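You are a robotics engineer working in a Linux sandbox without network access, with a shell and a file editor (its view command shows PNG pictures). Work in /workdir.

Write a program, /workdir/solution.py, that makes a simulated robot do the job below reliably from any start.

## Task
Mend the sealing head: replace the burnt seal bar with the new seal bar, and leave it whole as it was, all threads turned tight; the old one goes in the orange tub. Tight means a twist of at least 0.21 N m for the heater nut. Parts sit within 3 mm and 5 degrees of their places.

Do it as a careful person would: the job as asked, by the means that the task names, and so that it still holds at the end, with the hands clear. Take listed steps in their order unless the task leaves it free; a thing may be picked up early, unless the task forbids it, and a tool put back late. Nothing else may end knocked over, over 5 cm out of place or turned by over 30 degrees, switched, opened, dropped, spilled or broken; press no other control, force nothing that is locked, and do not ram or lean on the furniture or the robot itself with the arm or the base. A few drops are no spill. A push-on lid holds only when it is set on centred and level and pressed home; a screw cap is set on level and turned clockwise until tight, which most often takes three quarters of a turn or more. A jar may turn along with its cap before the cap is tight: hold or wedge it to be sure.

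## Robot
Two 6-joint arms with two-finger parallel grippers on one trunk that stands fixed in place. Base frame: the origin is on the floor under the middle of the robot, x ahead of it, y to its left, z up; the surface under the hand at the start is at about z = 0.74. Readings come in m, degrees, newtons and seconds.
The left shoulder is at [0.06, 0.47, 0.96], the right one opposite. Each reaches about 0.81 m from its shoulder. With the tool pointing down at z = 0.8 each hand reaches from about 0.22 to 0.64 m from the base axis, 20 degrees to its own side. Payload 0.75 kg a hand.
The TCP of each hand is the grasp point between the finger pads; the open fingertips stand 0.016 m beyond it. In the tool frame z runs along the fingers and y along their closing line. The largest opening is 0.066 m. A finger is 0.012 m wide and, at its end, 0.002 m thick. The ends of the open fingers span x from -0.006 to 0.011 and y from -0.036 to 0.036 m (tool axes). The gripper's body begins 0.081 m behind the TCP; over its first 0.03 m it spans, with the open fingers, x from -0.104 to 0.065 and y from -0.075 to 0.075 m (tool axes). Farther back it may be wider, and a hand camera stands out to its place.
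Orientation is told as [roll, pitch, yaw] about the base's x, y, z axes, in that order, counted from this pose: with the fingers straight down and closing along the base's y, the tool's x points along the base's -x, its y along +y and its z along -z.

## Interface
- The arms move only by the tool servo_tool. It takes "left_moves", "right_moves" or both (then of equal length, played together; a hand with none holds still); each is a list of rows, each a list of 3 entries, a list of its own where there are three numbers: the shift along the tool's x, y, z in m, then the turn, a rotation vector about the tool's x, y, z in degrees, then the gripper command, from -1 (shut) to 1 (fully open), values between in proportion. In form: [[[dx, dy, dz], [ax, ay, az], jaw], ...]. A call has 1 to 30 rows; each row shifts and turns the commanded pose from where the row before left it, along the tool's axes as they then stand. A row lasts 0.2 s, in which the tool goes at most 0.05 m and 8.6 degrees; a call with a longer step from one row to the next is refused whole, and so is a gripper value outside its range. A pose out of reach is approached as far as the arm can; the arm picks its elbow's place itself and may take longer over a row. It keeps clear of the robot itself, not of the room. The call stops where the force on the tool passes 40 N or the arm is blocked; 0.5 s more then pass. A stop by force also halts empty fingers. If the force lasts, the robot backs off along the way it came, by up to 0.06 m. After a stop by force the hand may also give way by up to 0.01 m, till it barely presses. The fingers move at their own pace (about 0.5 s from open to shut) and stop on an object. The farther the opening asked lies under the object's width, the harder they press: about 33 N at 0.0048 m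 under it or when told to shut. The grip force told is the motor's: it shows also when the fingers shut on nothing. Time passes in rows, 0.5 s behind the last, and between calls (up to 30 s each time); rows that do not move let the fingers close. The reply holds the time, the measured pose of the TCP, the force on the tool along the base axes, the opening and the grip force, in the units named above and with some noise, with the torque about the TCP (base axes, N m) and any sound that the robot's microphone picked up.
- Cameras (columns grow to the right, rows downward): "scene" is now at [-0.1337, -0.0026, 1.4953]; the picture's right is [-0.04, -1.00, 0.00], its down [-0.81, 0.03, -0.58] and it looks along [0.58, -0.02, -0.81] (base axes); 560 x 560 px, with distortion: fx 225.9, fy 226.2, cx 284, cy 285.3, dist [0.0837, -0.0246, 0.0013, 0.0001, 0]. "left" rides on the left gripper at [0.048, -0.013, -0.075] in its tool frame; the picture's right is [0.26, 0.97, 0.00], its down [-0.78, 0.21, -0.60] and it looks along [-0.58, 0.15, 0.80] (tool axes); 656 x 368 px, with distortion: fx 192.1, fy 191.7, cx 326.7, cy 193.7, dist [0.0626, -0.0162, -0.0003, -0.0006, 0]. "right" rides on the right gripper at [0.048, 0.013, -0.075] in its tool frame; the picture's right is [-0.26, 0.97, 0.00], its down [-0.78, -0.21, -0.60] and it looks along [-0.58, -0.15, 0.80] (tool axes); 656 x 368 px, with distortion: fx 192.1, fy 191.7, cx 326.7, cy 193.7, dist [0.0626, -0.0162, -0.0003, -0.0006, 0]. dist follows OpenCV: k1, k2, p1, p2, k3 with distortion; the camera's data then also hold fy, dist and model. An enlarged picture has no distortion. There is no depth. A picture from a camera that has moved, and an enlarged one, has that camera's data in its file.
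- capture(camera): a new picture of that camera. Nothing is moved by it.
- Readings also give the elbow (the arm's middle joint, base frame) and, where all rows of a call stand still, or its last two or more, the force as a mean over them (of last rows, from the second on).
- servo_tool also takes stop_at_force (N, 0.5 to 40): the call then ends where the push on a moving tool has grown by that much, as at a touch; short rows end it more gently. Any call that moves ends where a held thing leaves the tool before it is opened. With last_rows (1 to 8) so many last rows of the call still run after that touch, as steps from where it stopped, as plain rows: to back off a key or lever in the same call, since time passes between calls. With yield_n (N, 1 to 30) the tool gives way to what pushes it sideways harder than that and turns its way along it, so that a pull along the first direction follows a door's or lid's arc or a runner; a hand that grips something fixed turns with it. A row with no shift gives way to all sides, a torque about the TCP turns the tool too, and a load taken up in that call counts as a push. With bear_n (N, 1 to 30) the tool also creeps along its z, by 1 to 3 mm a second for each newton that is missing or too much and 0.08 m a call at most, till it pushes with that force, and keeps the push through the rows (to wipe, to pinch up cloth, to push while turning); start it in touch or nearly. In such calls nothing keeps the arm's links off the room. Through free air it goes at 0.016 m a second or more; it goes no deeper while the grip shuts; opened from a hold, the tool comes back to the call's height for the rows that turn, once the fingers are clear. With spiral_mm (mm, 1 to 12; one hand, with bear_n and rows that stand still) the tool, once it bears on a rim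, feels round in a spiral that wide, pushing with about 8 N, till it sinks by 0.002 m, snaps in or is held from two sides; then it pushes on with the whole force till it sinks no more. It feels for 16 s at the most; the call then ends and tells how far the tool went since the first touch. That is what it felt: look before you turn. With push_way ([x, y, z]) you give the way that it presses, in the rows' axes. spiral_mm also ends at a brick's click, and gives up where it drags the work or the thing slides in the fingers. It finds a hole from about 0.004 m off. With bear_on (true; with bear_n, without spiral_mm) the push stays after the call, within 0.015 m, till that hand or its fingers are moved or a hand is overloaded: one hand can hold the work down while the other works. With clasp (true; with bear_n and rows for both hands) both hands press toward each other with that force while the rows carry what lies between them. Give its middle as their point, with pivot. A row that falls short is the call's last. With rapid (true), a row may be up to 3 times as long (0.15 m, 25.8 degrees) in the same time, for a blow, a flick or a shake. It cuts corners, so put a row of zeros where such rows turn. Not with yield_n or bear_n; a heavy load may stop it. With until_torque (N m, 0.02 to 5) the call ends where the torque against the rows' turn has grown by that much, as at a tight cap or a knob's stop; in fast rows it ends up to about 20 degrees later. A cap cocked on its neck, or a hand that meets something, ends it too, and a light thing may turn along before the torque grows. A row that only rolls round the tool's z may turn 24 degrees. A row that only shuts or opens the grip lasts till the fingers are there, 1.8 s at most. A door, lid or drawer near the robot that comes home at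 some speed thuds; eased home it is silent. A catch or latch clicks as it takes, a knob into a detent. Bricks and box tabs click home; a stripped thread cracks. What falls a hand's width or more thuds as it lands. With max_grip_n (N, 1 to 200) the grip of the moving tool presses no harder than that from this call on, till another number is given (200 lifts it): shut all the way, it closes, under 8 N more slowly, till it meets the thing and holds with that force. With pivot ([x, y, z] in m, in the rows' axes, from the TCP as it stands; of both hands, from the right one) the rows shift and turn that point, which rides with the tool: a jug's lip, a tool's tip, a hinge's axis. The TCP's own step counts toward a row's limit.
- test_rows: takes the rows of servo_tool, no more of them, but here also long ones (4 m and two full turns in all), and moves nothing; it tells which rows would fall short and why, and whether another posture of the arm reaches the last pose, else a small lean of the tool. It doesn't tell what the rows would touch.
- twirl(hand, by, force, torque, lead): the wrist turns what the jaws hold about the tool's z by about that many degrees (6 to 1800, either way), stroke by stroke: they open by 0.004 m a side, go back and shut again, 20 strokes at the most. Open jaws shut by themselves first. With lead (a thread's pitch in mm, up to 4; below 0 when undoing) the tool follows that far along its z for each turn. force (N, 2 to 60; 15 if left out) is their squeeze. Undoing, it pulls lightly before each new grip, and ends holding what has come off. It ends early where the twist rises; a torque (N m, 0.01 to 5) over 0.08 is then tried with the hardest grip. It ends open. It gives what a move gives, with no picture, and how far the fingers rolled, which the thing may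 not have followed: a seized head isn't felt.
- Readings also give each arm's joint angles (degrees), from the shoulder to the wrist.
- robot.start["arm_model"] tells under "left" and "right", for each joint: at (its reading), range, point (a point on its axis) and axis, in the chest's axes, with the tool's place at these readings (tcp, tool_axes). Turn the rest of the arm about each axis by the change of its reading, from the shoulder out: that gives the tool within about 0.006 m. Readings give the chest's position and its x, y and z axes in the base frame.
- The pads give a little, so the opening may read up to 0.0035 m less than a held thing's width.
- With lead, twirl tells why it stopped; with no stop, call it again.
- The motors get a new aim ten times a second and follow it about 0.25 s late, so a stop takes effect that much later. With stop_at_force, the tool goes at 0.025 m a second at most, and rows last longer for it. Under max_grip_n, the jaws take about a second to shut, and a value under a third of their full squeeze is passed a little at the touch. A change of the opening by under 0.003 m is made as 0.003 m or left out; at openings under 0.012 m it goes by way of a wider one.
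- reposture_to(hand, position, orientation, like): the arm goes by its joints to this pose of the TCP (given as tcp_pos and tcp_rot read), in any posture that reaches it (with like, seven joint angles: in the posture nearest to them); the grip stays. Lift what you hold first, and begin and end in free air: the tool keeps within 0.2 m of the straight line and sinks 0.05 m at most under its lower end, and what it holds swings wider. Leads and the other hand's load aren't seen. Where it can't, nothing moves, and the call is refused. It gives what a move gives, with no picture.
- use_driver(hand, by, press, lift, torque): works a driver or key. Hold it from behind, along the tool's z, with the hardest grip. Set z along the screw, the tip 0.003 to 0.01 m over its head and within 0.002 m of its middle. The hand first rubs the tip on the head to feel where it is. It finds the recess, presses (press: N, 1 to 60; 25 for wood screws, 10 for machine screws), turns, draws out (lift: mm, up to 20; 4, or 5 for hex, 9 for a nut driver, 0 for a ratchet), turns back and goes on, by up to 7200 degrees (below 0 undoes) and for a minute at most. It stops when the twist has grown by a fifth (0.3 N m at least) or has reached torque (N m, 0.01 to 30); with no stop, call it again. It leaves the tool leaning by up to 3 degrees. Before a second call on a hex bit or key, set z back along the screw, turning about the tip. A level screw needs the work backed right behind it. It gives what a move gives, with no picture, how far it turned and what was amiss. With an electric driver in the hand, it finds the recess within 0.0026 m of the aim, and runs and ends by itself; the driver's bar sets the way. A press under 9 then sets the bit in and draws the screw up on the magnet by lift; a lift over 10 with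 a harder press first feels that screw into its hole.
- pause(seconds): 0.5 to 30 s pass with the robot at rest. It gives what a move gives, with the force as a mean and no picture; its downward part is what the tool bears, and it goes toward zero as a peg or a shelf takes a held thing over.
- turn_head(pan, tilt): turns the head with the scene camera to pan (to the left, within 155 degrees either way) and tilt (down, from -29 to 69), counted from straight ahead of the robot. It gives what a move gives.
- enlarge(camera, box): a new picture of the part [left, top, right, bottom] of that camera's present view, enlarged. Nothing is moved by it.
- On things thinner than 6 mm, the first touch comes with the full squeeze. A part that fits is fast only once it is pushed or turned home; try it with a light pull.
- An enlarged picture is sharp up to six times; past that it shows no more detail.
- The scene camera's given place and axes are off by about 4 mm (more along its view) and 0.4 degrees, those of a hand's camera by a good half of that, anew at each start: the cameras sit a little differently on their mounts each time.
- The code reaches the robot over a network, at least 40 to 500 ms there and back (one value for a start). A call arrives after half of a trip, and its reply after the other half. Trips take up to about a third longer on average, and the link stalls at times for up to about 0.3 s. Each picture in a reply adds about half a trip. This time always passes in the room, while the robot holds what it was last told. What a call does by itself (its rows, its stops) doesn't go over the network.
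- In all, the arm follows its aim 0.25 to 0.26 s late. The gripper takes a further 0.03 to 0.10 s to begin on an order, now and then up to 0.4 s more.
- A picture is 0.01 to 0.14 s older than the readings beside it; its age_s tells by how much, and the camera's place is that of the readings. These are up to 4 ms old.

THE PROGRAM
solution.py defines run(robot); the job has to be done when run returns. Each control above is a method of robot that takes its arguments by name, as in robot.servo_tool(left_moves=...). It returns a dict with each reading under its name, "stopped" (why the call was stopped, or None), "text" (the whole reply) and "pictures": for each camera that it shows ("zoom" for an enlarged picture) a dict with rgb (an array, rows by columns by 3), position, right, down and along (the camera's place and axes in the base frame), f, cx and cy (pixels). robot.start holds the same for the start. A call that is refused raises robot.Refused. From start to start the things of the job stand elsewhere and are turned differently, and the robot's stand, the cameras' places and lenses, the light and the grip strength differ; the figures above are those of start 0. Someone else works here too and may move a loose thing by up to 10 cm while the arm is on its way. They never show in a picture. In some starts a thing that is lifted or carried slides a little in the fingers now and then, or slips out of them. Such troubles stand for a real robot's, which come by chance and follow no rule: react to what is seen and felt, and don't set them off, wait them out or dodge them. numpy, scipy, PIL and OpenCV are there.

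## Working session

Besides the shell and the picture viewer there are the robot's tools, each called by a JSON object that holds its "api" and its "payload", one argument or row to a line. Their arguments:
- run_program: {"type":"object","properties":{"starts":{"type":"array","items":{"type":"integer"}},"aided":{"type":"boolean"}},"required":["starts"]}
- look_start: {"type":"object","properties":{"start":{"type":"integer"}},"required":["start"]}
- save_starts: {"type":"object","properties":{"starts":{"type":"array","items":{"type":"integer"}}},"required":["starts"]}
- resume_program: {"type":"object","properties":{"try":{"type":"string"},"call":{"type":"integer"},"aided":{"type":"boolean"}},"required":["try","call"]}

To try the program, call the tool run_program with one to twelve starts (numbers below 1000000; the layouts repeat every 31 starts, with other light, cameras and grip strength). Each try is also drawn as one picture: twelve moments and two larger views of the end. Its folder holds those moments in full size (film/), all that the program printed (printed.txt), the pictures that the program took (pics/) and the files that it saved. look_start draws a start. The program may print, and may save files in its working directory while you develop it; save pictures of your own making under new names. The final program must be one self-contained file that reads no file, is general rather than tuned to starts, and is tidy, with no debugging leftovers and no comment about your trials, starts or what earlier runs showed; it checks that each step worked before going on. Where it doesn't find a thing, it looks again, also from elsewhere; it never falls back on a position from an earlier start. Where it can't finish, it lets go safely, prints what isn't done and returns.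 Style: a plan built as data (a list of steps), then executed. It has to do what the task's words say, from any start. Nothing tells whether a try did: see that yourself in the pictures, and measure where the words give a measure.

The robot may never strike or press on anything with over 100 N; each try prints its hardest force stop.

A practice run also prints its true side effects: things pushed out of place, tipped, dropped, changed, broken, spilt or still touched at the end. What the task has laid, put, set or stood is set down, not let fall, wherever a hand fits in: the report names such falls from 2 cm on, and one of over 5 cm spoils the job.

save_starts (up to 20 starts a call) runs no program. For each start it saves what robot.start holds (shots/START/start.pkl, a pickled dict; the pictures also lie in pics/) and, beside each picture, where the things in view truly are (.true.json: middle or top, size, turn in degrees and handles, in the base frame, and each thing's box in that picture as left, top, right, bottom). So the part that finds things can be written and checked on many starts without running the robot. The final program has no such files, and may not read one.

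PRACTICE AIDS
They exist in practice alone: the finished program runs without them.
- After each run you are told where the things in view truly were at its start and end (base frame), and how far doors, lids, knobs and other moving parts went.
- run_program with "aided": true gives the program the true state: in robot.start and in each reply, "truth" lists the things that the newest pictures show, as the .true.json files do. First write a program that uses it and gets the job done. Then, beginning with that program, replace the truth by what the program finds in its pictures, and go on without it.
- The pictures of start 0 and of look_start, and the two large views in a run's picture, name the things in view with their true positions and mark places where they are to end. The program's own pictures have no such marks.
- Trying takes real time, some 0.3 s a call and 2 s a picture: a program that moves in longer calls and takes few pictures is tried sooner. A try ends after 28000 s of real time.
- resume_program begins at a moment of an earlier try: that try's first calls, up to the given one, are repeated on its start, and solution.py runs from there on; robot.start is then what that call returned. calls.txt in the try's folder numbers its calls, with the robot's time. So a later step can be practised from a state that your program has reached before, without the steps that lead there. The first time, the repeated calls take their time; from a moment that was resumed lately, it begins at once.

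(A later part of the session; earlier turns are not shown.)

View /workdir/runs/003_start0/film.png

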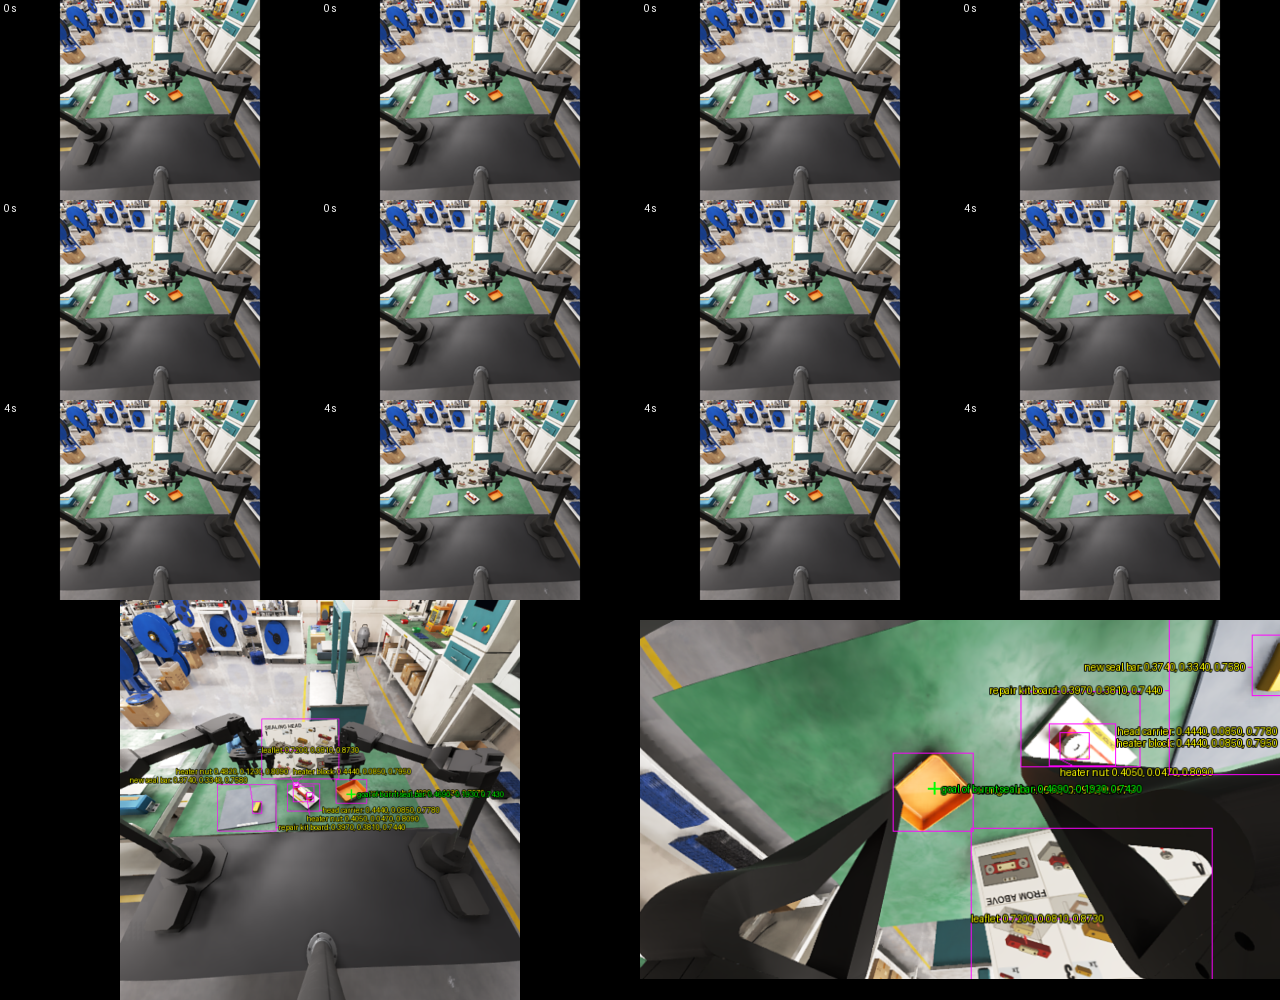

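View /workdir/runs/003_start0/pics/001_zoom.png

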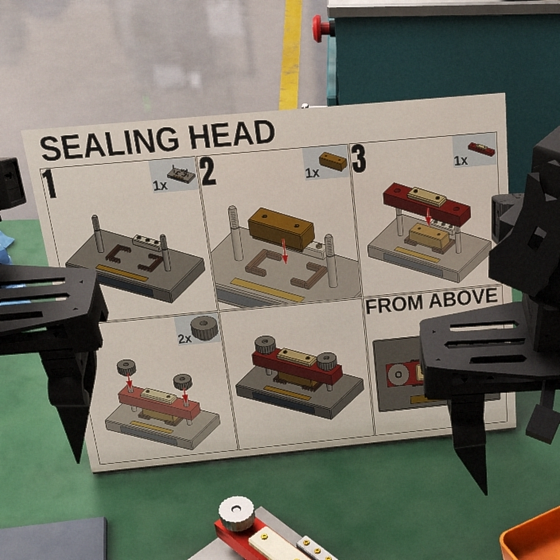

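View /workdir/runs/003_start0/pics/002_zoom.png

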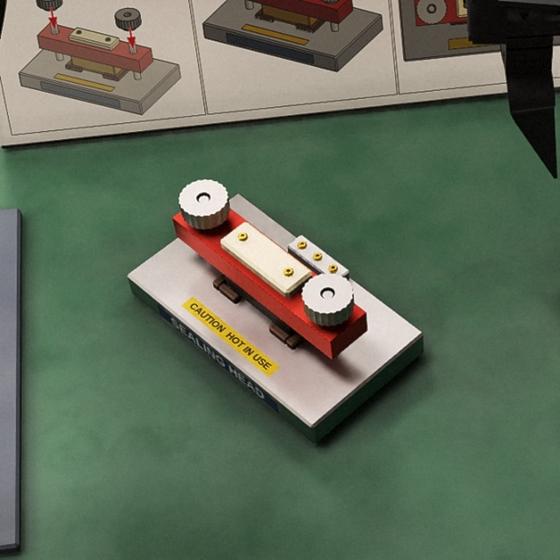

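View /workdir/runs/003_start0/pics/003_zoom.png

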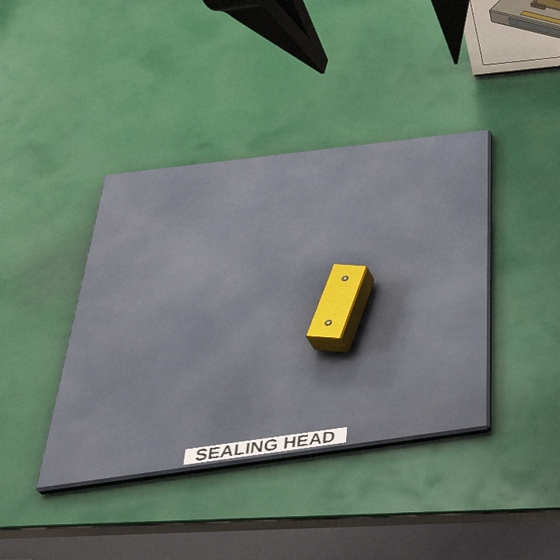

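View /workdir/runs/003_start0/pics/006_zoom.png

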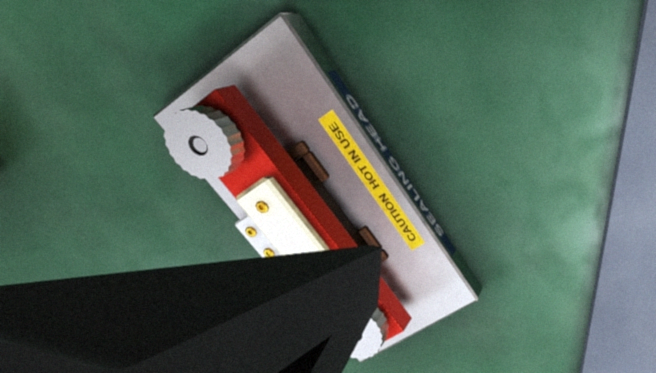

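```bash
cd /workdir; mkdir -p dev; python3 -c "
from PIL import Image
W=Image.new('RGB',(4*440,4*300))
for i,s in enumerate(range(16)):
    im=Image.open(f'shots/{s}/pics/000_scene.png').crop((120,160,440,378)).resize((440,300),Image.LANCZOS)
    W.paste(im,((i%4)*440,(i//4)*300))
W.save('dev/a.png')
W=Image.new('RGB',(4*440,4*300))
for i,s in enumerate(range(16,31)):
    im=Image.open(f'shots/{s}/pics/000_scene.png').crop((120,160,440,378)).resize((440,300),Image.LANCZOS)
    W.paste(im,((i%4)*440,(i//4)*300))
W.save('dev/b.png')
"
python3 -c "
import pickle
for s in range(31):
    d=pickle.load(open(f'shots/{s}/start.pkl','rb'))
    p=d['pictures']['scene']
    print(s,d['left_tcp_pos'],d['right_tcp_pos'],d['head pan, tilt'],p['position'],p['f'],d['pictures']['left']['f'],d['arm_model']['left']['point'][1],d['chest position'])
"
```

```text
0 [0.3535, 0.2232, 1.0298] [0.3387, -0.1016, 1.0081] [-2.1, 54.5] [-0.1337 -0.0026  1.4953] 225.9 192.1 [0.06, 0.47, 0.0] [-0.0, -0.0001, 0.9602]
1 [0.2659, 0.1172, 1.0856] [0.3433, -0.0853, 1.0429] [7.1, 52.7] [-0.1324  0.0093  1.4976] 271.6 192.1 [0.06, 0.47, 0.0] [0.0001, 0.0001, 0.9599]
2 [0.3529, 0.2247, 1.0787] [0.3521, -0.037, 1.0214] [11.7, 59.4] [-0.1405  0.0138  1.4892] 268.1 192.1 [0.06, 0.47, 0.0] [0.0, -0.0001, 0.9598]
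3 [0.3952, 0.2858, 1.0613] [0.3505, -0.0524, 1.0286] [10.7, 53.9] [-0.1343  0.0137  1.496 ] 241.6 192.1 [0.06, 0.47, 0.0] [0.0, 0.0, 0.9599]
4 [0.3722, 0.191, 1.0323] [0.3403, -0.0968, 1.0201] [0.1, 60.2] [-1.4000e-01  2.0000e-04  1.4883e+00] 282.6 192.1 [0.06, 0.47, 0.0] [0.0, -0.0, 0.96]
5 [0.3438, 0.085, 0.9708] [0.3713, -0.2839, 1.0982] [-15.9, 60.7] [-0.1431 -0.0183  1.4877] 245.0 192.1 [0.06, 0.47, 0.0] [-0.0001, 0.0001, 0.9601]
6 [0.3521, 0.0417, 1.0214] [0.4218, -0.2659, 0.9979] [-6.7, 64.0] [-0.1449 -0.0074  1.484 ] 240.6 192.1 [0.06, 0.47, 0.0] [0.0002, 0.0, 0.9599]
7 [0.2789, 0.0797, 1.0515] [0.3727, -0.1888, 1.0039] [-6.0, 55.8] [-0.1354 -0.0076  1.4936] 275.6 192.1 [0.06, 0.47, 0.0] [0.0001, 0.0001, 0.96]
8 [0.3272, 0.1363, 1.0319] [0.367, -0.2009, 1.0068] [-5.5, 50.5] [-0.1301 -0.0075  1.5005] 278.1 192.1 [0.06, 0.47, 0.0] [-0.0001, -0.0, 0.9599]
9 [0.2881, 0.0349, 1.0622] [0.3345, -0.2519, 1.0809] [-1.5, 53.1] [-0.1322 -0.0019  1.4971] 222.5 192.1 [0.06, 0.47, 0.0] [0.0001, -0.0, 0.96]
10 [0.3399, 0.2443, 1.0674] [0.3408, -0.0942, 0.9715] [8.2, 39.9] [-0.1219  0.0123  1.5156] 239.1 192.1 [0.06, 0.47, 0.0] [0.0, 0.0001, 0.9599]
11 [0.3587, 0.215, 1.001] [0.337, -0.1075, 1.0242] [0.5, 55.9] [-1.3510e-01  6.0000e-04  1.4935e+00] 241.3 192.1 [0.06, 0.47, 0.0] [0.0001, 0.0001, 0.96]
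12 [0.3221, 0.1475, 1.0116] [0.3453, -0.0766, 1.0077] [-8.0, 62.4] [-0.1432 -0.009   1.4857] 233.7 192.1 [0.06, 0.47, 0.0] [0.0, 0.0, 0.96]
13 [0.3363, 0.1113, 1.0175] [0.324, -0.1428, 1.0286] [-9.3, 63.9] [-0.1452 -0.0101  1.484 ] 268.3 192.1 [0.06, 0.47, 0.0] [0.0, -0.0001, 0.96]
14 [0.3458, 0.0777, 1.0366] [0.3002, -0.1879, 1.0926] [-8.4, 60.7] [-0.1412 -0.0097  1.4877] 251.2 192.1 [0.06, 0.47, 0.0] [-0.0001, -0.0, 0.9601]
15 [0.3261, 0.1388, 1.0586] [0.3679, -0.1998, 1.0402] [-11.6, 44.3] [-0.1259 -0.0166  1.5092] 230.8 192.1 [0.06, 0.47, 0.0] [-0.0001, 0.0001, 0.9602]
16 [0.3271, 0.1367, 1.0345] [0.3354, -0.1139, 1.0279] [-0.8, 54.4] [-1.3360e-01 -1.0000e-03  1.4953e+00] 250.5 192.1 [0.06, 0.47, 0.0] [-0.0, 0.0001, 0.9602]
17 [0.3463, 0.0736, 0.9712] [0.4105, -0.3166, 0.9953] [-12.5, 58.2] [-0.1392 -0.015   1.4906] 262.8 192.1 [0.06, 0.47, 0.0] [0.0001, -0.0002, 0.9601]
18 [0.3374, 0.1071, 1.0245] [0.4402, -0.2797, 1.0086] [-12.3, 47.5] [-0.1287 -0.017   1.5046] 222.2 192.1 [0.06, 0.47, 0.0] [0.0, -0.0, 0.9599]
19 [0.3475, 0.065, 0.9701] [0.4701, -0.3239, 1.0002] [-15.9, 45.8] [-0.1286 -0.0223  1.507 ] 230.0 192.1 [0.06, 0.47, 0.0] [0.0, 0.0001, 0.9601]
20 [0.3432, 0.2936, 1.0162] [0.3514, -0.0423, 0.9707] [8.9, 66.5] [-0.1484  0.0091  1.4813] 259.6 192.1 [0.06, 0.47, 0.0] [0.0, 0.0002, 0.9597]
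21 [0.3477, 0.0629, 0.9701] [0.3733, -0.2974, 1.0568] [-11.1, 64.9] [-0.1468 -0.0118  1.483 ] 252.5 192.1 [0.06, 0.47, 0.0] [-0.0002, -0.0002, 0.96]
22 [0.3525, 0.3409, 1.0628] [0.2874, -0.0362, 1.0429] [14.1, 45.8] [-0.1279  0.0199  1.507 ] 254.6 192.1 [0.06, 0.47, 0.0] [-0.0001, -0.0, 0.96]
23 [0.2846, 0.0566, 1.0592] [0.3509, -0.2283, 1.0734] [-5.7, 59.2] [-0.1392 -0.0068  1.4895] 239.2 192.1 [0.06, 0.47, 0.0] [-0.0002, 0.0, 0.9601]
24 [0.3494, 0.0576, 1.0152] [0.3549, -0.2219, 1.0007] [-3.4, 65.0] [-0.1459 -0.0036  1.4829] 267.2 192.1 [0.06, 0.47, 0.0] [-0.0002, -0.0001, 0.96]
25 [0.3487, 0.0614, 1.0135] [0.3398, -0.244, 1.0933] [-4.0, 60.2] [-0.1401 -0.0047  1.4883] 228.1 192.1 [0.06, 0.47, 0.0] [-0.0, -0.0, 0.9599]
26 [0.3225, 0.1474, 1.0485] [0.3256, -0.1398, 1.023] [-7.3, 62.0] [-0.1426 -0.0082  1.4862] 242.8 192.1 [0.06, 0.47, 0.0] [-0.0, -0.0001, 0.9599]
27 [0.2678, 0.1116, 1.0719] [0.2745, -0.0935, 1.079] [-9.5, 46.2] [-0.127  -0.0134  1.5064] 232.3 192.1 [0.06, 0.47, 0.0] [0.0001, -0.0, 0.96]
28 [0.3466, 0.0718, 0.9717] [0.3908, -0.2908, 1.0536] [-8.5, 45.4] [-0.126  -0.012   1.5076] 239.6 192.1 [0.06, 0.47, 0.0] [0.0, -0.0001, 0.96]
29 [0.2603, 0.1283, 1.0833] [0.3334, -0.1189, 1.0198] [-14.3, 42.5] [-0.1254 -0.0208  1.5119] 221.2 192.1 [0.06, 0.47, 0.0] [-0.0, 0.0001, 0.96]
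30 [0.3453, 0.0773, 1.0283] [0.3417, -0.2419, 1.086] [-2.8, 46.4] [-0.1261 -0.0039  1.5061] 265.7 192.1 [0.06, 0.47, 0.0] [-0.0, 0.0001, 0.9599]
```

View /workdir/dev/a.png

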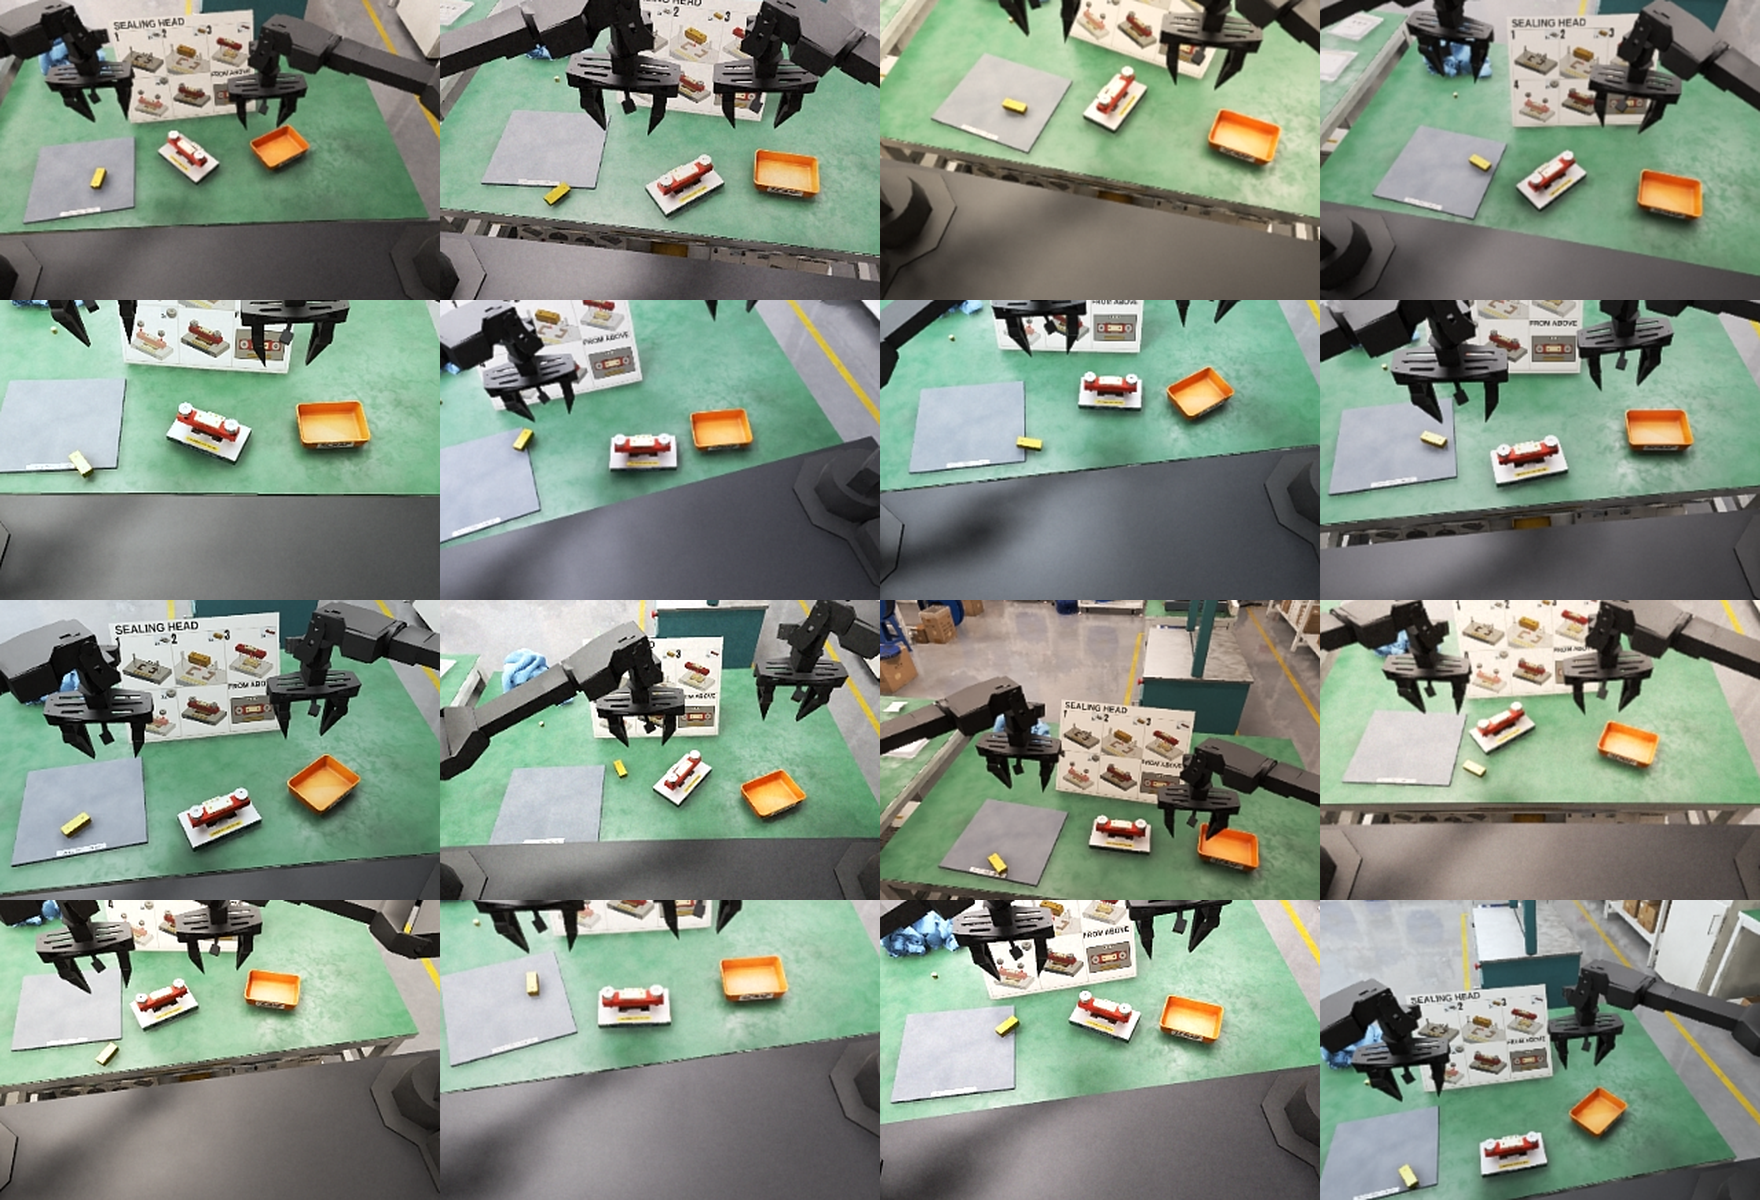

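View /workdir/dev/b.png

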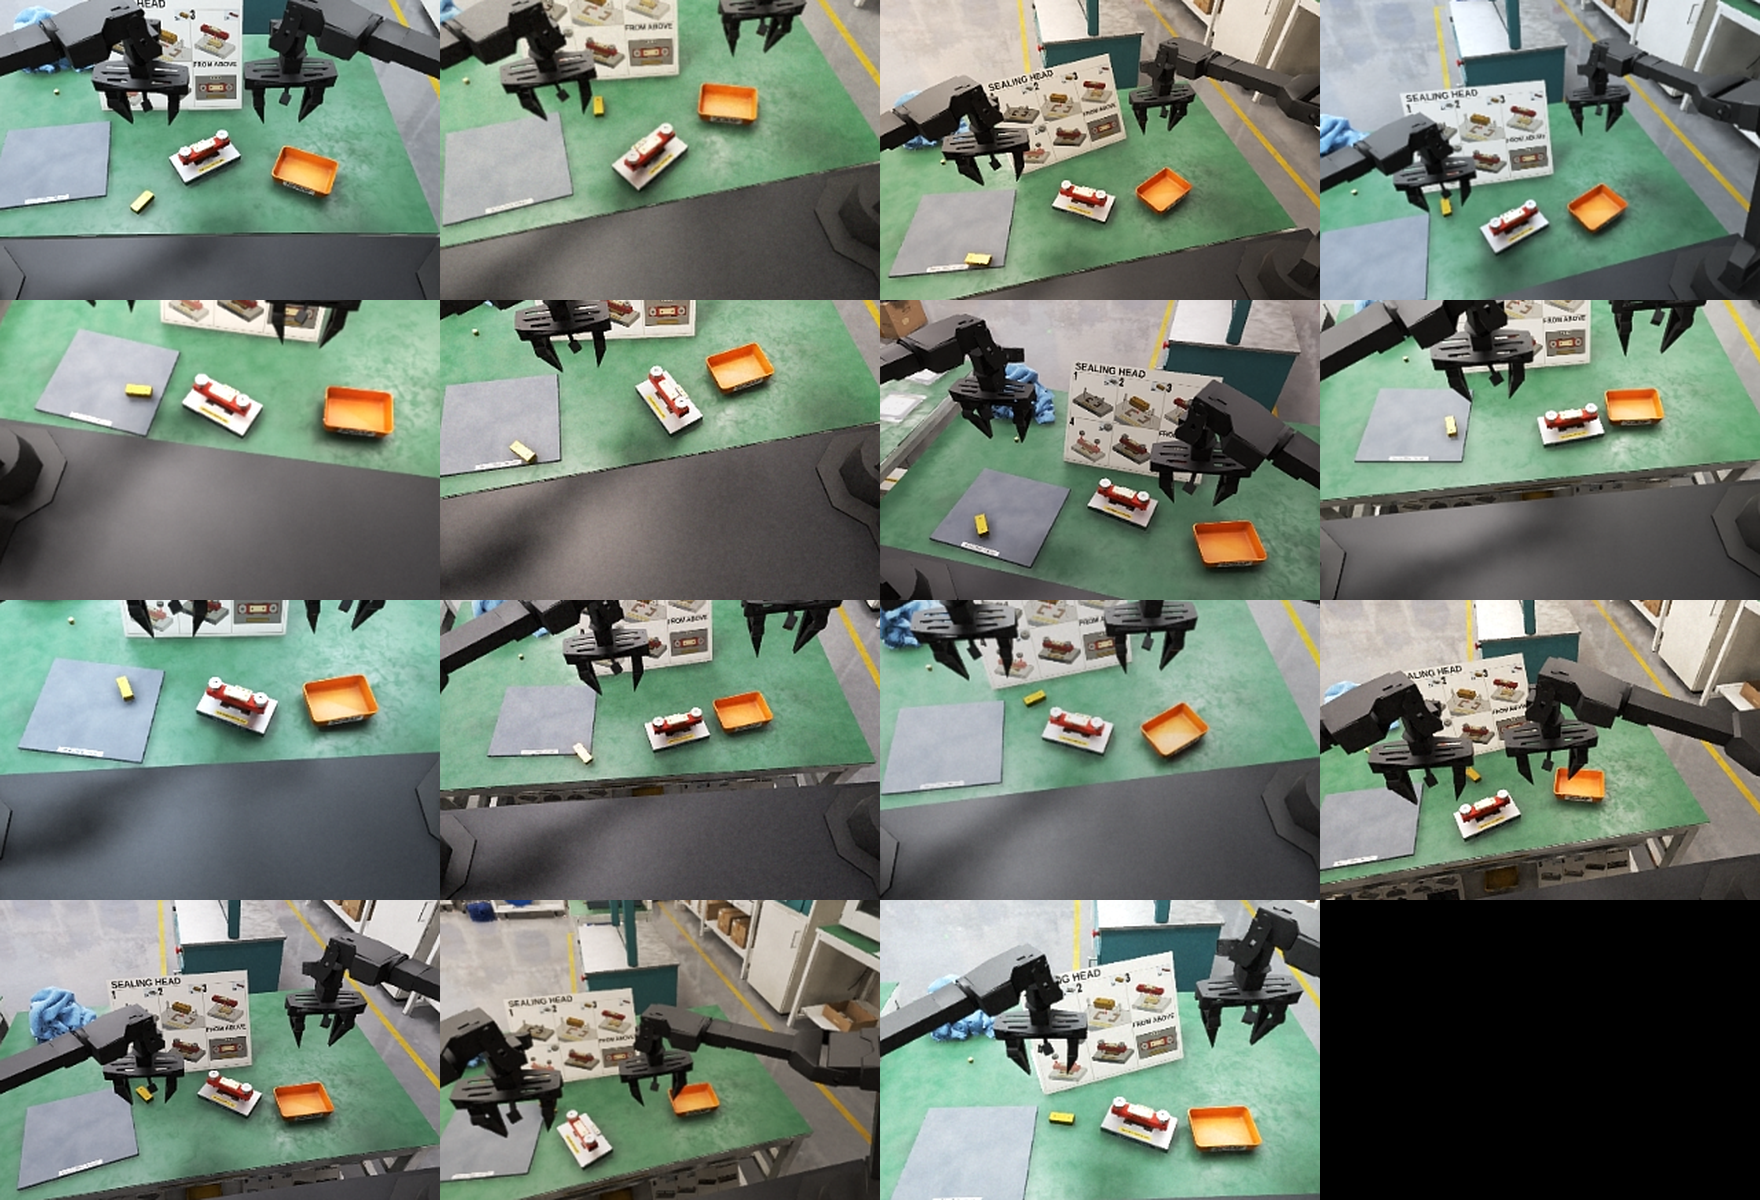

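```bash
cd /workdir; cat > solution.py <<'E'
import numpy as np, pickle, os, time
from scipy.spatial.transform import Rotation as Rot
D=np.diag([-1.,1,-1])
def Rof(rpy): return Rot.from_euler('xyz',rpy,degrees=True).as_matrix()@D
LOG=[]
def rec(name,kw,r):
    LOG.append((name,kw,{k:(v if k!='pictures' else {c:{a:b for a,b in p.items() if a!='rgb'} for c,p in v.items()}) for k,v in r.items()}))
    pickle.dump(LOG,open('log.pkl','wb'))
def rows_to(p0,R0,p1,R1,jaw,step=0.03,ang=8):
    rv=Rot.from_matrix(R0.T@R1).as_rotvec()
    n=int(max(1,np.ceil(np.linalg.norm(p1-p0)/step),np.ceil(np.degrees(np.linalg.norm(rv))/ang)))
    rows=[];R=R0
    for i in range(n):
        rows.append([list(map(float,R.T@(p1-p0)/n)),list(map(float,np.degrees(rv)/n)),jaw])
        R=R@Rot.from_rotvec(rv/n).as_matrix()
    return rows
def run(robot):
    print(os.getcwd())
    s=robot.start
    def call(name,**kw):
        t=time.time()
        r=getattr(robot,name)(**kw); rec(name,kw,r)
        print(name,round(time.time()-t,2),'s',list(r.get('pictures',{}).keys()))
        return r
    def show(r,h): print('   ',r['time_s'],r[h+'_tcp_pos'],r[h+'_tcp_rot'],r[h+'_contact_force'],r[h+'_wrist_torque'],r['stopped'])
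    h='left'
    p=np.array(s[h+'_tcp_pos']);R=Rof(s[h+'_tcp_rot'])
    q=np.array(s['right_tcp_pos']);Q=Rof(s['right_tcp_rot'])
    r=call('servo_tool',right_moves=rows_to(q,Q,np.array([0.35,-0.35,1.0]),Rof([0,0,0]),1));print(r['text'])
    p1=np.array([0.444,0.085,0.90]);R1=Rof([0,0,-45])
    r=call('servo_tool',left_moves=rows_to(p,R,p1,R1,1));show(r,h);print(r['text'])
    Z=[[0,0,0],[0,0,0],1]
    for i in range(3):
        r=call('servo_tool',left_moves=[Z,Z]);show(r,h)
    r=call('pause',seconds=2);show(r,h)
    for i in range(5):
        r=call('servo_tool',left_moves=[[[0.001,0,0],[0,0,0],1]]);show(r,h)
    for i in range(8):
        r=call('servo_tool',left_moves=[[[-0.001,0,0],[0,0,0],1]]);show(r,h)
    for i in range(5):
        r=call('servo_tool',left_moves=[[[0,0,-0.002],[0,0,0],1]]);show(r,h)
    for i in range(8):
        r=call('servo_tool',left_moves=[[[0,0,0.002],[0,0,0],1]]);show(r,h)
    r=call('capture',camera='left');print(r['text'],r.keys())
    r=call('enlarge',camera='left',box=[164,40,492,224])
E
```

```text
(no output)
```

{"api": "run_program", "payload": {
  "starts": [0],
  "aided": true
}}

```text
start 0: the program ran to its end; ended at 44 s after 34 calls; force stops 0; side effects: none; picture: runs/004_start0/film.png
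truly, at the start (base frame, m): head carrier middle [0.444, 0.085, 0.778], turned -135.0 degrees; new seal bar middle [0.374, 0.334, 0.758], turned -7.0 degrees; heater block middle [0.444, 0.085, 0.795], turned -135.0 degrees; heater nut middle [0.482, 0.123, 0.809], turned -135.0 degrees; heater nut middle [0.405, 0.047, 0.809], turned -135.0 degrees; burnt seal bar middle [0.444, 0.085, 0.772], turned -135.0 degrees; orange tub top [0.469, -0.193, 0.743], turned -61.0 degrees; orange tub middle [0.469, -0.193, 0.757], turned -61.0 degrees; repair kit board middle [0.397, 0.381, 0.744], turned -83.0 degrees; leaflet middle [0.72, 0.081, 0.873], turned -84.0 degrees
truly, at the end (base frame, m): head carrier middle [0.444, 0.085, 0.778], turned -135.0 degrees; new seal bar middle [0.374, 0.334, 0.758], turned -7.0 degrees; heater block middle [0.444, 0.085, 0.795], turned -135.0 degrees; heater nut middle [0.482, 0.123, 0.809], turned -135.0 degrees; heater nut middle [0.405, 0.047, 0.809], turned -135.0 degrees; burnt seal bar middle [0.444, 0.085, 0.772], turned -135.0 degrees; orange tub top [0.469, -0.193, 0.743], turned -61.0 degrees; leaflet middle [0.72, 0.081, 0.873], turned -84.0 degrees; orange tub middle [0.469, -0.193, 0.757], turned -61.0 degrees; repair kit board middle [0.397, 0.381, 0.744], turned -83.0 degrees
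934] [0.0, 1.0, -44.9] [1.0, -0.6, -0.8] [0.07, 0.09, 0.0] None
servo_tool 0.63 s []
    20.3 [0.4416, 0.0897, 0.8936] [0.0, 0.9, -44.9] [-3.8, 4.5, -1.8] [-0.04, -0.04, 0.0] None
servo_tool 0.62 s []
    21.4 [0.4434, 0.0874, 0.898] [0.0, 0.3, -44.9] [-6.7, 7.4, -1.8] [-0.09, -0.14, -0.01] None
servo_tool 0.61 s []
    22.6 [0.4441, 0.0867, 0.8991] [0.0, 0.1, -44.9] [-8.1, 8.2, -1.9] [-0.13, -0.13, 0.01] None
servo_tool 0.72 s []
    23.9 [0.4449, 0.0857, 0.9013] [0.0, -0.1, -44.9] [-9.0, 7.9, -2.1] [-0.16, -0.17, 0.02] None
servo_tool 1.02 s []
    25.1 [0.4452, 0.0852, 0.9028] [0.0, -0.2, -44.9] [-7.9, 8.3, -1.2] [-0.15, -0.11, 0.02] None
servo_tool 0.72 s []
    26.2 [0.4462, 0.0843, 0.9035] [0.0, -0.2, -44.9] [-8.1, 9.4, -0.7] [-0.12, -0.16, -0.03] None
servo_tool 0.64 s []
    27.3 [0.4464, 0.0838, 0.9034] [0.0, -0.2, -44.9] [-8.5, 8.7, -1.0] [-0.11, -0.14, 0.0] None
servo_tool 0.7 s []
    28.5 [0.4465, 0.0837, 0.9049] [0.0, -0.1, -44.9] [-8.7, 8.2, -1.4] [-0.13, -0.13, 0.03] None
servo_tool 0.75 s []
    29.7 [0.4469, 0.0833, 0.9069] [0.0, -0.2, -44.9] [-7.3, 6.4, -1.0] [-0.11, -0.11, 0.02] None
servo_tool 0.98 s []
    31.0 [0.4465, 0.0835, 0.9068] [0.0, 0.0, -45.0] [-5.9, 6.2, -1.8] [-0.12, -0.16, 0.03] None
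servo_tool 0.67 s []
    32.2 [0.4464, 0.084, 0.9071] [0.0, 0.1, -45.0] [-5.7, 6.2, -2.1] [-0.11, -0.14, -0.01] None
servo_tool 0.63 s []
    33.3 [0.4467, 0.0833, 0.9098] [0.0, 0.0, -45.0] [-7.8, 7.2, -2.4] [-0.11, -0.16, -0.02] None
servo_tool 0.69 s []
    34.5 [0.4467, 0.0832, 0.9099] [0.0, 0.0, -45.0] [-5.3, 4.4, -1.0] [0.05, 0.03, 0.03] None
servo_tool 0.65 s []
    35.7 [0.4474, 0.0827, 0.9099] [0.0, -0.2, -45.0] [-0.3, 1.0, 2.5] [0.18, 0.16, 0.03] None
servo_tool 1.05 s []
    36.8 [0.4479, 0.0822, 0.909] [0.0, -0.4, -45.0] [0.1, -0.1, 2.4] [0.14, 0.12, 0.0] None
servo_tool 0.73 s []
    38.1 [0.447, 0.0827, 0.9062] [0.0, -0.2, -45.0] [1.3, -1.2, 3.7] [0.17, 0.18, -0.04] None
servo_tool 0.65 s []
    39.2 [0.4474, 0.0822, 0.9057] [0.0, -0.4, -45.0] [0.0, 0.4, 3.6] [0.12, 0.13, -0.02] None
servo_tool 0.72 s []
    40.4 [0.4479, 0.082, 0.9041] [0.0, -0.4, -45.0] [0.8, 0.8, 2.9] [0.14, 0.15, 0.0] None
servo_tool 0.64 s []
    41.6 [0.4478, 0.0816, 0.9028] [0.0, -0.5, -45.0] [1.3, -0.7, 2.8] [0.12, 0.14, 0.01] None
servo_tool 0.87 s []
    42.6 [0.4476, 0.082, 0.8999] [0.0, -0.5, -45.0] [1.1, -0.8, 2.5] [0.16, 0.17, 0.0] None
capture 0.69 s ['left']
taken dict_keys(['stopped', 'text', 'taken', 'truth', 'pictures'])
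enlarge 0.7 s ['zoom']
```

```bash
cd /workdir; cat runs/004_start0/printed.txt | head -80; ls runs/004_start0 runs/004_start0/pics
```

```text
/workdir/runs/004_start0
servo_tool 1.87 s []
time_s: 2.5
left_tcp_pos: [0.3536, 0.2232, 1.0299]
left_tcp_rot: [0.4, 0.3, -0.2]
left_contact_force: [-0.3, 0.6, 0.3]
left_wrist_torque: [-0.04, 0.02, -0.01]
left_grip_width: 0.066
left_grasp_force: 0.1
left_joint angles: [40.1, 5.2, 0.0, 89.4, -0.1, 85.9, 39.9]
left_elbow: [0.1259, 0.414, 1.2529]
right_tcp_pos: [0.3508, -0.3479, 0.9968]
right_tcp_rot: [0.1, 0.7, 0.2]
right_contact_force: [6.6, 3.2, 2.2]
right_wrist_torque: [-0.12, 0.09, -0.04]
right_grip_width: 0.066
right_grasp_force: 0.0
right_joint angles: [22.5, -6.5, 0.0, 109.6, 0.4, 77.5, 22.2]
right_elbow: [0.0831, -0.46, 1.265]
right joints allow a turn about the tool's z of: [150.0, -190.0]
chest position: [-0.0, -0.0001, 0.9602]
chest axes: [[1.0, 0.0, 0.0], [0.0, 1.0, 0.0], [0.0, 0.0, 1.0]]
head pan, tilt: [-2.1, 54.5]
servo_tool 1.71 s []
    5.2 [0.446, 0.0875, 0.903] [0.0, -0.2, -44.7] [-8.9, 9.1, -1.0] [-0.1, -0.12, 0.02] None
time_s: 5.2
left_tcp_pos: [0.446, 0.0875, 0.903]
left_tcp_rot: [0.0, -0.2, -44.7]
left_contact_force: [-8.9, 9.1, -1.0]
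left_wrist_torque: [-0.1, -0.12, 0.02]
left_grip_width: 0.066
left_grasp_force: 0.0
left_joint angles: [44.8, 42.2, 0.0, 55.4, 0.0, 82.3, 0.0]
left_elbow: [0.234, 0.2971, 1.142]
right_tcp_pos: [0.3506, -0.3493, 0.9965]
right_tcp_rot: [0.1, 0.8, 0.0]
right_contact_force: [5.0, 3.0, -0.3]
right_wrist_torque: [-0.06, -0.02, 0.02]
right_grip_width: 0.066
right_grasp_force: 0.1
right_joint angles: [22.3, -6.5, 0.0, 109.8, 0.5, 77.5, 22.1]
right_elbow: [0.0828, -0.461, 1.2651]
left joints allow a turn about the tool's z of: [170.0, -170.0]
chest position: [-0.0, -0.0001, 0.9602]
chest axes: [[1.0, 0.0, 0.0], [0.0, 1.0, 0.0], [0.0, 0.0, 1.0]]
head pan, tilt: [-2.1, 54.5]
servo_tool 1.08 s []
    6.5 [0.4456, 0.0868, 0.9029] [0.0, -0.2, -44.8] [-6.7, 6.8, -0.5] [-0.02, -0.05, 0.0] None
servo_tool 0.95 s []
    7.9 [0.4456, 0.0866, 0.9028] [0.0, -0.2, -44.8] [-5.4, 6.6, 0.1] [0.02, -0.06, 0.05] None
servo_tool 0.81 s []
    9.2 [0.4456, 0.0865, 0.9028] [0.0, -0.2, -44.8] [-6.0, 5.0, -0.4] [-0.06, -0.06, 0.03] None
pause 1.91 s []
    12.2 [0.4457, 0.0862, 0.9026] [0.0, -0.2, -44.8] [-4.4, 4.9, 0.7] [0.0, -0.03, 0.05] None
servo_tool 0.92 s []
    13.3 [0.4456, 0.0862, 0.9024] [0.0, -0.2, -44.8] [2.7, -2.5, 1.5] [0.09, 0.04, -0.01] None
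servo_tool 0.65 s []
    14.4 [0.4448, 0.0871, 0.9004] [0.0, 0.1, -44.8] [3.7, -3.2, 2.2] [0.12, 0.14, 0.03] None
servo_tool 0.6 s []
    15.6 [0.4435, 0.0881, 0.8973] [0.0, 0.4, -44.8] [4.4, -3.7, 2.0] [0.14, 0.11, 0.01] None
servo_tool 0.67 s []
    16.8 [0.4429, 0.0885, 0.8964] [0.0, 0.6, -44.9] [5.8, -4.4, 1.7] [0.13, 0.16, 0.02] None
servo_tool 0.64 s []
    18.0 [0.4421, 0.0893, 0.8946] [0.0, 0.8, -44.9] [5.3, -6.2, 1.0] [0.11, 0.13, 0.04] None
servo_tool 0.95 s []
    19.2 [0.4415, 0.0898, 0.8934] [0.0, 1.0, -44.9] [1.0, -0.6, -0.8] [0.07, 0.09, 0.0] None
servo_tool 0.63 s []
    20.3 [0.4416, 0.0897, 0.8936] [0.0, 0.9, -44.9] [-3.8, 4.5, -1.8] [-0.04, -0.04, 0.0] None
servo_tool 0.62 s []
    21.4 [0.4434, 0.0874, 0.898] [0.0, 0.3, -44.9] [-6.7, 7.4, -1.8] [-0.09, -0.14, -0.01] None
servo_tool 0.61 s []
    22.6 [0.4441, 0.0867, 0.8991] [0.0, 0.1, -44.9] [-8.1, 8.2, -1.9] [-0.13, -0.13, 0.01] None
servo_tool 0.72 s []
    23.9 [0.4449, 0.0857, 0.9013] [0.0, -0.1, -44.9] [-9.0, 7.9, -2.1] [-0.16, -0.17, 0.02] None
servo_tool 1.02 s []
    25.1 [0.4452, 0.0852, 0.9028] [0.0, -0.2, -44.9] [-7.9, 8.3, -1.2] [-0.15, -0.11, 0.02] None
servo_tool 0.72 s []
    26.2 [0.4462, 0.0843, 0.9035] [0.0, -0.2, -44.9] [-8.1, 9.4, -0.7] [-0.12, -0.16, -0.03] None
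servo_tool 0.64 s []
    27.3 [0.4464, 0.0838, 0.9034] [0.0, -0.2, -44.9] [-8.5, 8.7, -1.0] [-0.11, -0.14, 0.0] None
runs/004_start0:
calls.txt
film
film.png
log.pkl
pics
printed.txt
solution.py

runs/004_start0/pics:
000_left.json
000_left.png
000_right.json
000_right.png
000_scene.json
000_scene.png
040_left.json
040_left.png
041_zoom.json
041_zoom.png
```

View /workdir/runs/004_start0/pics/040_left.png

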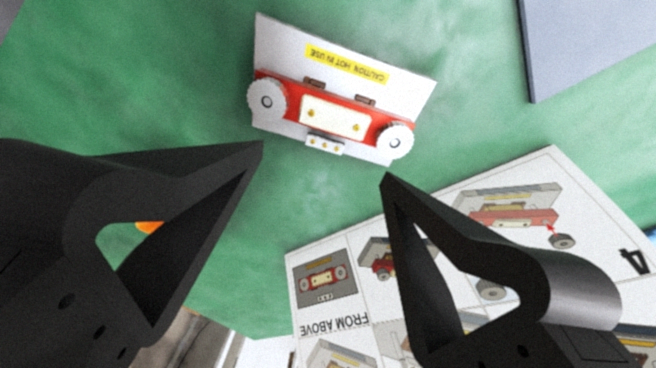

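View /workdir/runs/004_start0/pics/041_zoom.png

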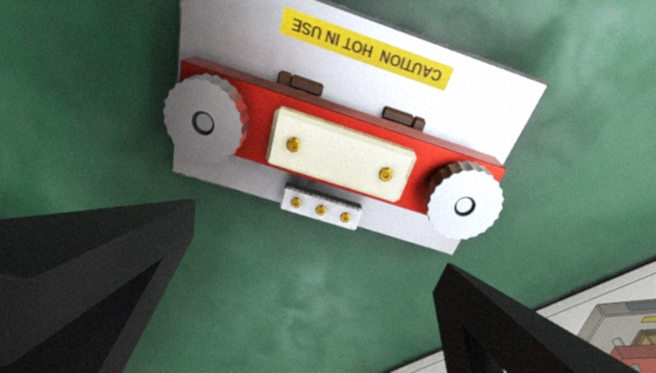

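```bash
cd /workdir; python3 -c "
import pickle
L=pickle.load(open('runs/004_start0/log.pkl','rb'))
for n,kw,r in L[1:-2]:
    print(n,r['left_joint angles'],r['left_tcp_pos'])
print(L[-2][2]); print(L[-3][2].keys())
"; cat runs/004_start0/calls.txt | head -20
```

```text
servo_tool [44.8, 42.2, 0.0, 55.4, 0.0, 82.3, 0.0] [0.446, 0.0875, 0.903]
servo_tool [44.8, 42.2, 0.0, 55.3, 0.0, 82.3, 0.0] [0.4456, 0.0868, 0.9029]
servo_tool [44.8, 42.3, 0.0, 55.3, 0.0, 82.3, 0.0] [0.4456, 0.0866, 0.9028]
servo_tool [44.8, 42.3, 0.0, 55.2, 0.0, 82.3, 0.0] [0.4456, 0.0865, 0.9028]
pause [44.9, 42.4, 0.0, 55.2, 0.0, 82.3, 0.0] [0.4457, 0.0862, 0.9026]
servo_tool [44.9, 42.4, 0.0, 55.2, 0.0, 82.3, 0.0] [0.4456, 0.0862, 0.9024]
servo_tool [44.9, 42.4, 0.0, 55.6, 0.0, 82.2, 0.0] [0.4448, 0.0871, 0.9004]
servo_tool [44.9, 42.4, 0.0, 56.2, 0.0, 82.0, 0.0] [0.4435, 0.0881, 0.8973]
servo_tool [44.9, 42.4, 0.0, 56.4, 0.0, 81.9, 0.0] [0.4429, 0.0885, 0.8964]
servo_tool [44.9, 42.3, 0.0, 56.8, 0.0, 81.8, 0.0] [0.4421, 0.0893, 0.8946]
servo_tool [44.9, 42.3, 0.0, 57.0, 0.0, 81.7, 0.0] [0.4415, 0.0898, 0.8934]
servo_tool [44.9, 42.3, 0.0, 57.0, 0.0, 81.7, 0.0] [0.4416, 0.0897, 0.8936]
servo_tool [44.9, 42.3, 0.0, 56.1, 0.0, 82.0, 0.0] [0.4434, 0.0874, 0.898]
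servo_tool [44.9, 42.4, 0.0, 55.8, 0.0, 82.0, 0.0] [0.4441, 0.0867, 0.8991]
servo_tool [45.0, 42.4, 0.0, 55.3, 0.0, 82.2, 0.0] [0.4449, 0.0857, 0.9013]
servo_tool [45.0, 42.4, 0.0, 55.0, 0.0, 82.5, 0.0] [0.4452, 0.0852, 0.9028]
servo_tool [45.0, 42.7, 0.0, 54.4, 0.0, 82.7, 0.0] [0.4462, 0.0843, 0.9035]
servo_tool [45.0, 43.0, 0.0, 53.9, 0.0, 83.0, 0.0] [0.4464, 0.0838, 0.9034]
servo_tool [45.0, 43.0, 0.0, 53.5, 0.0, 83.4, 0.0] [0.4465, 0.0837, 0.9049]
servo_tool [45.0, 43.0, 0.0, 53.1, 0.0, 83.8, 0.0] [0.4469, 0.0833, 0.9069]
servo_tool [45.0, 43.1, 0.0, 53.0, 0.0, 83.9, 0.0] [0.4465, 0.0835, 0.9068]
servo_tool [45.0, 43.1, 0.0, 52.9, 0.0, 84.2, 0.0] [0.4464, 0.084, 0.9071]
servo_tool [45.0, 43.1, 0.0, 52.4, 0.0, 84.6, 0.0] [0.4467, 0.0833, 0.9098]
servo_tool [45.0, 43.1, 0.0, 52.3, 0.0, 84.6, 0.0] [0.4467, 0.0832, 0.9099]
servo_tool [45.0, 43.1, 0.0, 52.3, 0.0, 84.4, 0.0] [0.4474, 0.0827, 0.9099]
servo_tool [45.0, 43.1, 0.0, 52.5, 0.0, 84.0, 0.0] [0.4479, 0.0822, 0.909]
servo_tool [45.0, 43.2, 0.0, 53.0, 0.0, 83.7, 0.0] [0.447, 0.0827, 0.9062]
servo_tool [45.0, 43.2, 0.0, 53.1, 0.0, 83.4, 0.0] [0.4474, 0.0822, 0.9057]
servo_tool [45.0, 43.3, 0.0, 53.1, 0.0, 83.2, 0.0] [0.4479, 0.082, 0.9041]
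servo_tool [45.0, 43.3, 0.0, 53.3, 0.0, 82.9, 0.0] [0.4478, 0.0816, 0.9028]
servo_tool [45.0, 43.4, 0.0, 53.8, 0.0, 82.4, 0.0] [0.4476, 0.082, 0.8999]
{'stopped': None, 'text': 'taken', 'taken': '', 'truth': [{'name': 'head carrier', 'centre': [0.444, 0.085, 0.778], 'size': [0.17, 0.096, 0.076], 'yaw': -135.0, 'tilt': 0, 'foot_top_z': [0.74, 0.816]}, {'name': 'new seal bar', 'centre': [0.374, 0.334, 0.758], 'size': [0.06, 0.024, 0.02], 'yaw': -7.0, 'tilt': 0, 'foot_top_z': [0.748, 0.768]}, {'name': 'heater block', 'centre': [0.444, 0.085, 0.795], 'size': [0.14, 0.03, 0.026], 'yaw': -135.0, 'tilt': 0, 'foot_top_z': [0.782, 0.808]}, {'name': 'heater nut', 'centre': [0.482, 0.123, 0.809], 'size': [0.029, 0.029, 0.018], 'yaw': -135.0, 'tilt': 0, 'foot_top_z': [0.8, 0.818]}, {'name': 'heater nut', 'centre': [0.405, 0.047, 0.809], 'size': [0.029, 0.029, 0.018], 'yaw': -135.0, 'tilt': 0, 'foot_top_z': [0.8, 0.818]}, {'name': 'orange tub', 'top': [0.469, -0.193, 0.743], 'size': [0.13, 0.09], 'yaw': -61.0}, {'name': 'leaflet', 'centre': [0.72, 0.081, 0.873], 'size': [0.42, 0.193, 0.265], 'yaw': -84.0, 'tilt': 0, 'foot_top_z': [0.74, 1.005]}, {'name': 'orange tub', 'centre': [0.469, -0.193, 0.757], 'size': [0.15, 0.11, 0.035], 'yaw': -61.0, 'tilt': 0, 'foot_top_z': [0.74, 0.775]}, {'name': 'repair kit board', 'centre': [0.397, 0.381, 0.744], 'size': [0.28, 0.26, 0.008], 'yaw': -83.0, 'tilt': 0, 'foot_top_z': [0.74, 0.748]}], 'pictures': {'left': {'position': array([0.4044, 0.1065, 0.9745]), 'right': array([ 0.5033,  0.864 , -0.0024]), 'down': array([ 0.6901, -0.4002,  0.6031]), 'along': array([ 0.5201, -0.3051, -0.7977]), 'f': 192.1, 'cx': 326.7, 'cy': 193.7, 'fy': 191.7, 'dist': array([ 0.0626, -0.0162, -0.0003, -0.0006,  0.    ]), 'model': 'radial', 'age_s': 0.029}}}
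dict_keys(['stopped', 'text', 'time_s', 'left_tcp_pos', 'left_tcp_rot', 'left_contact_force', 'left_wrist_torque', 'left_grip_width', 'left_grasp_force', 'left_joint angles', 'left_elbow', 'right_tcp_pos', 'right_tcp_rot', 'right_contact_force', 'right_wrist_torque', 'right_grip_width', 'right_grasp_force', 'right_joint angles', 'right_elbow', "left joints allow a turn about the tool's z of", 'chest position', 'chest axes', 'head pan, tilt', 'truth', 'pictures'])
1 2.5 s servo_tool
2 5.2 s servo_tool
3 6.5 s servo_tool
4 7.9 s servo_tool
5 9.2 s servo_tool
6 12.2 s pause
7 13.3 s servo_tool
8 14.4 s servo_tool
9 15.6 s servo_tool
10 16.8 s servo_tool
11 18.0 s servo_tool
12 19.2 s servo_tool
13 20.3 s servo_tool
14 21.4 s servo_tool
15 22.6 s servo_tool
16 23.9 s servo_tool
17 25.1 s servo_tool
18 26.2 s servo_tool
19 27.3 s servo_tool
20 28.5 s servo_tool
```

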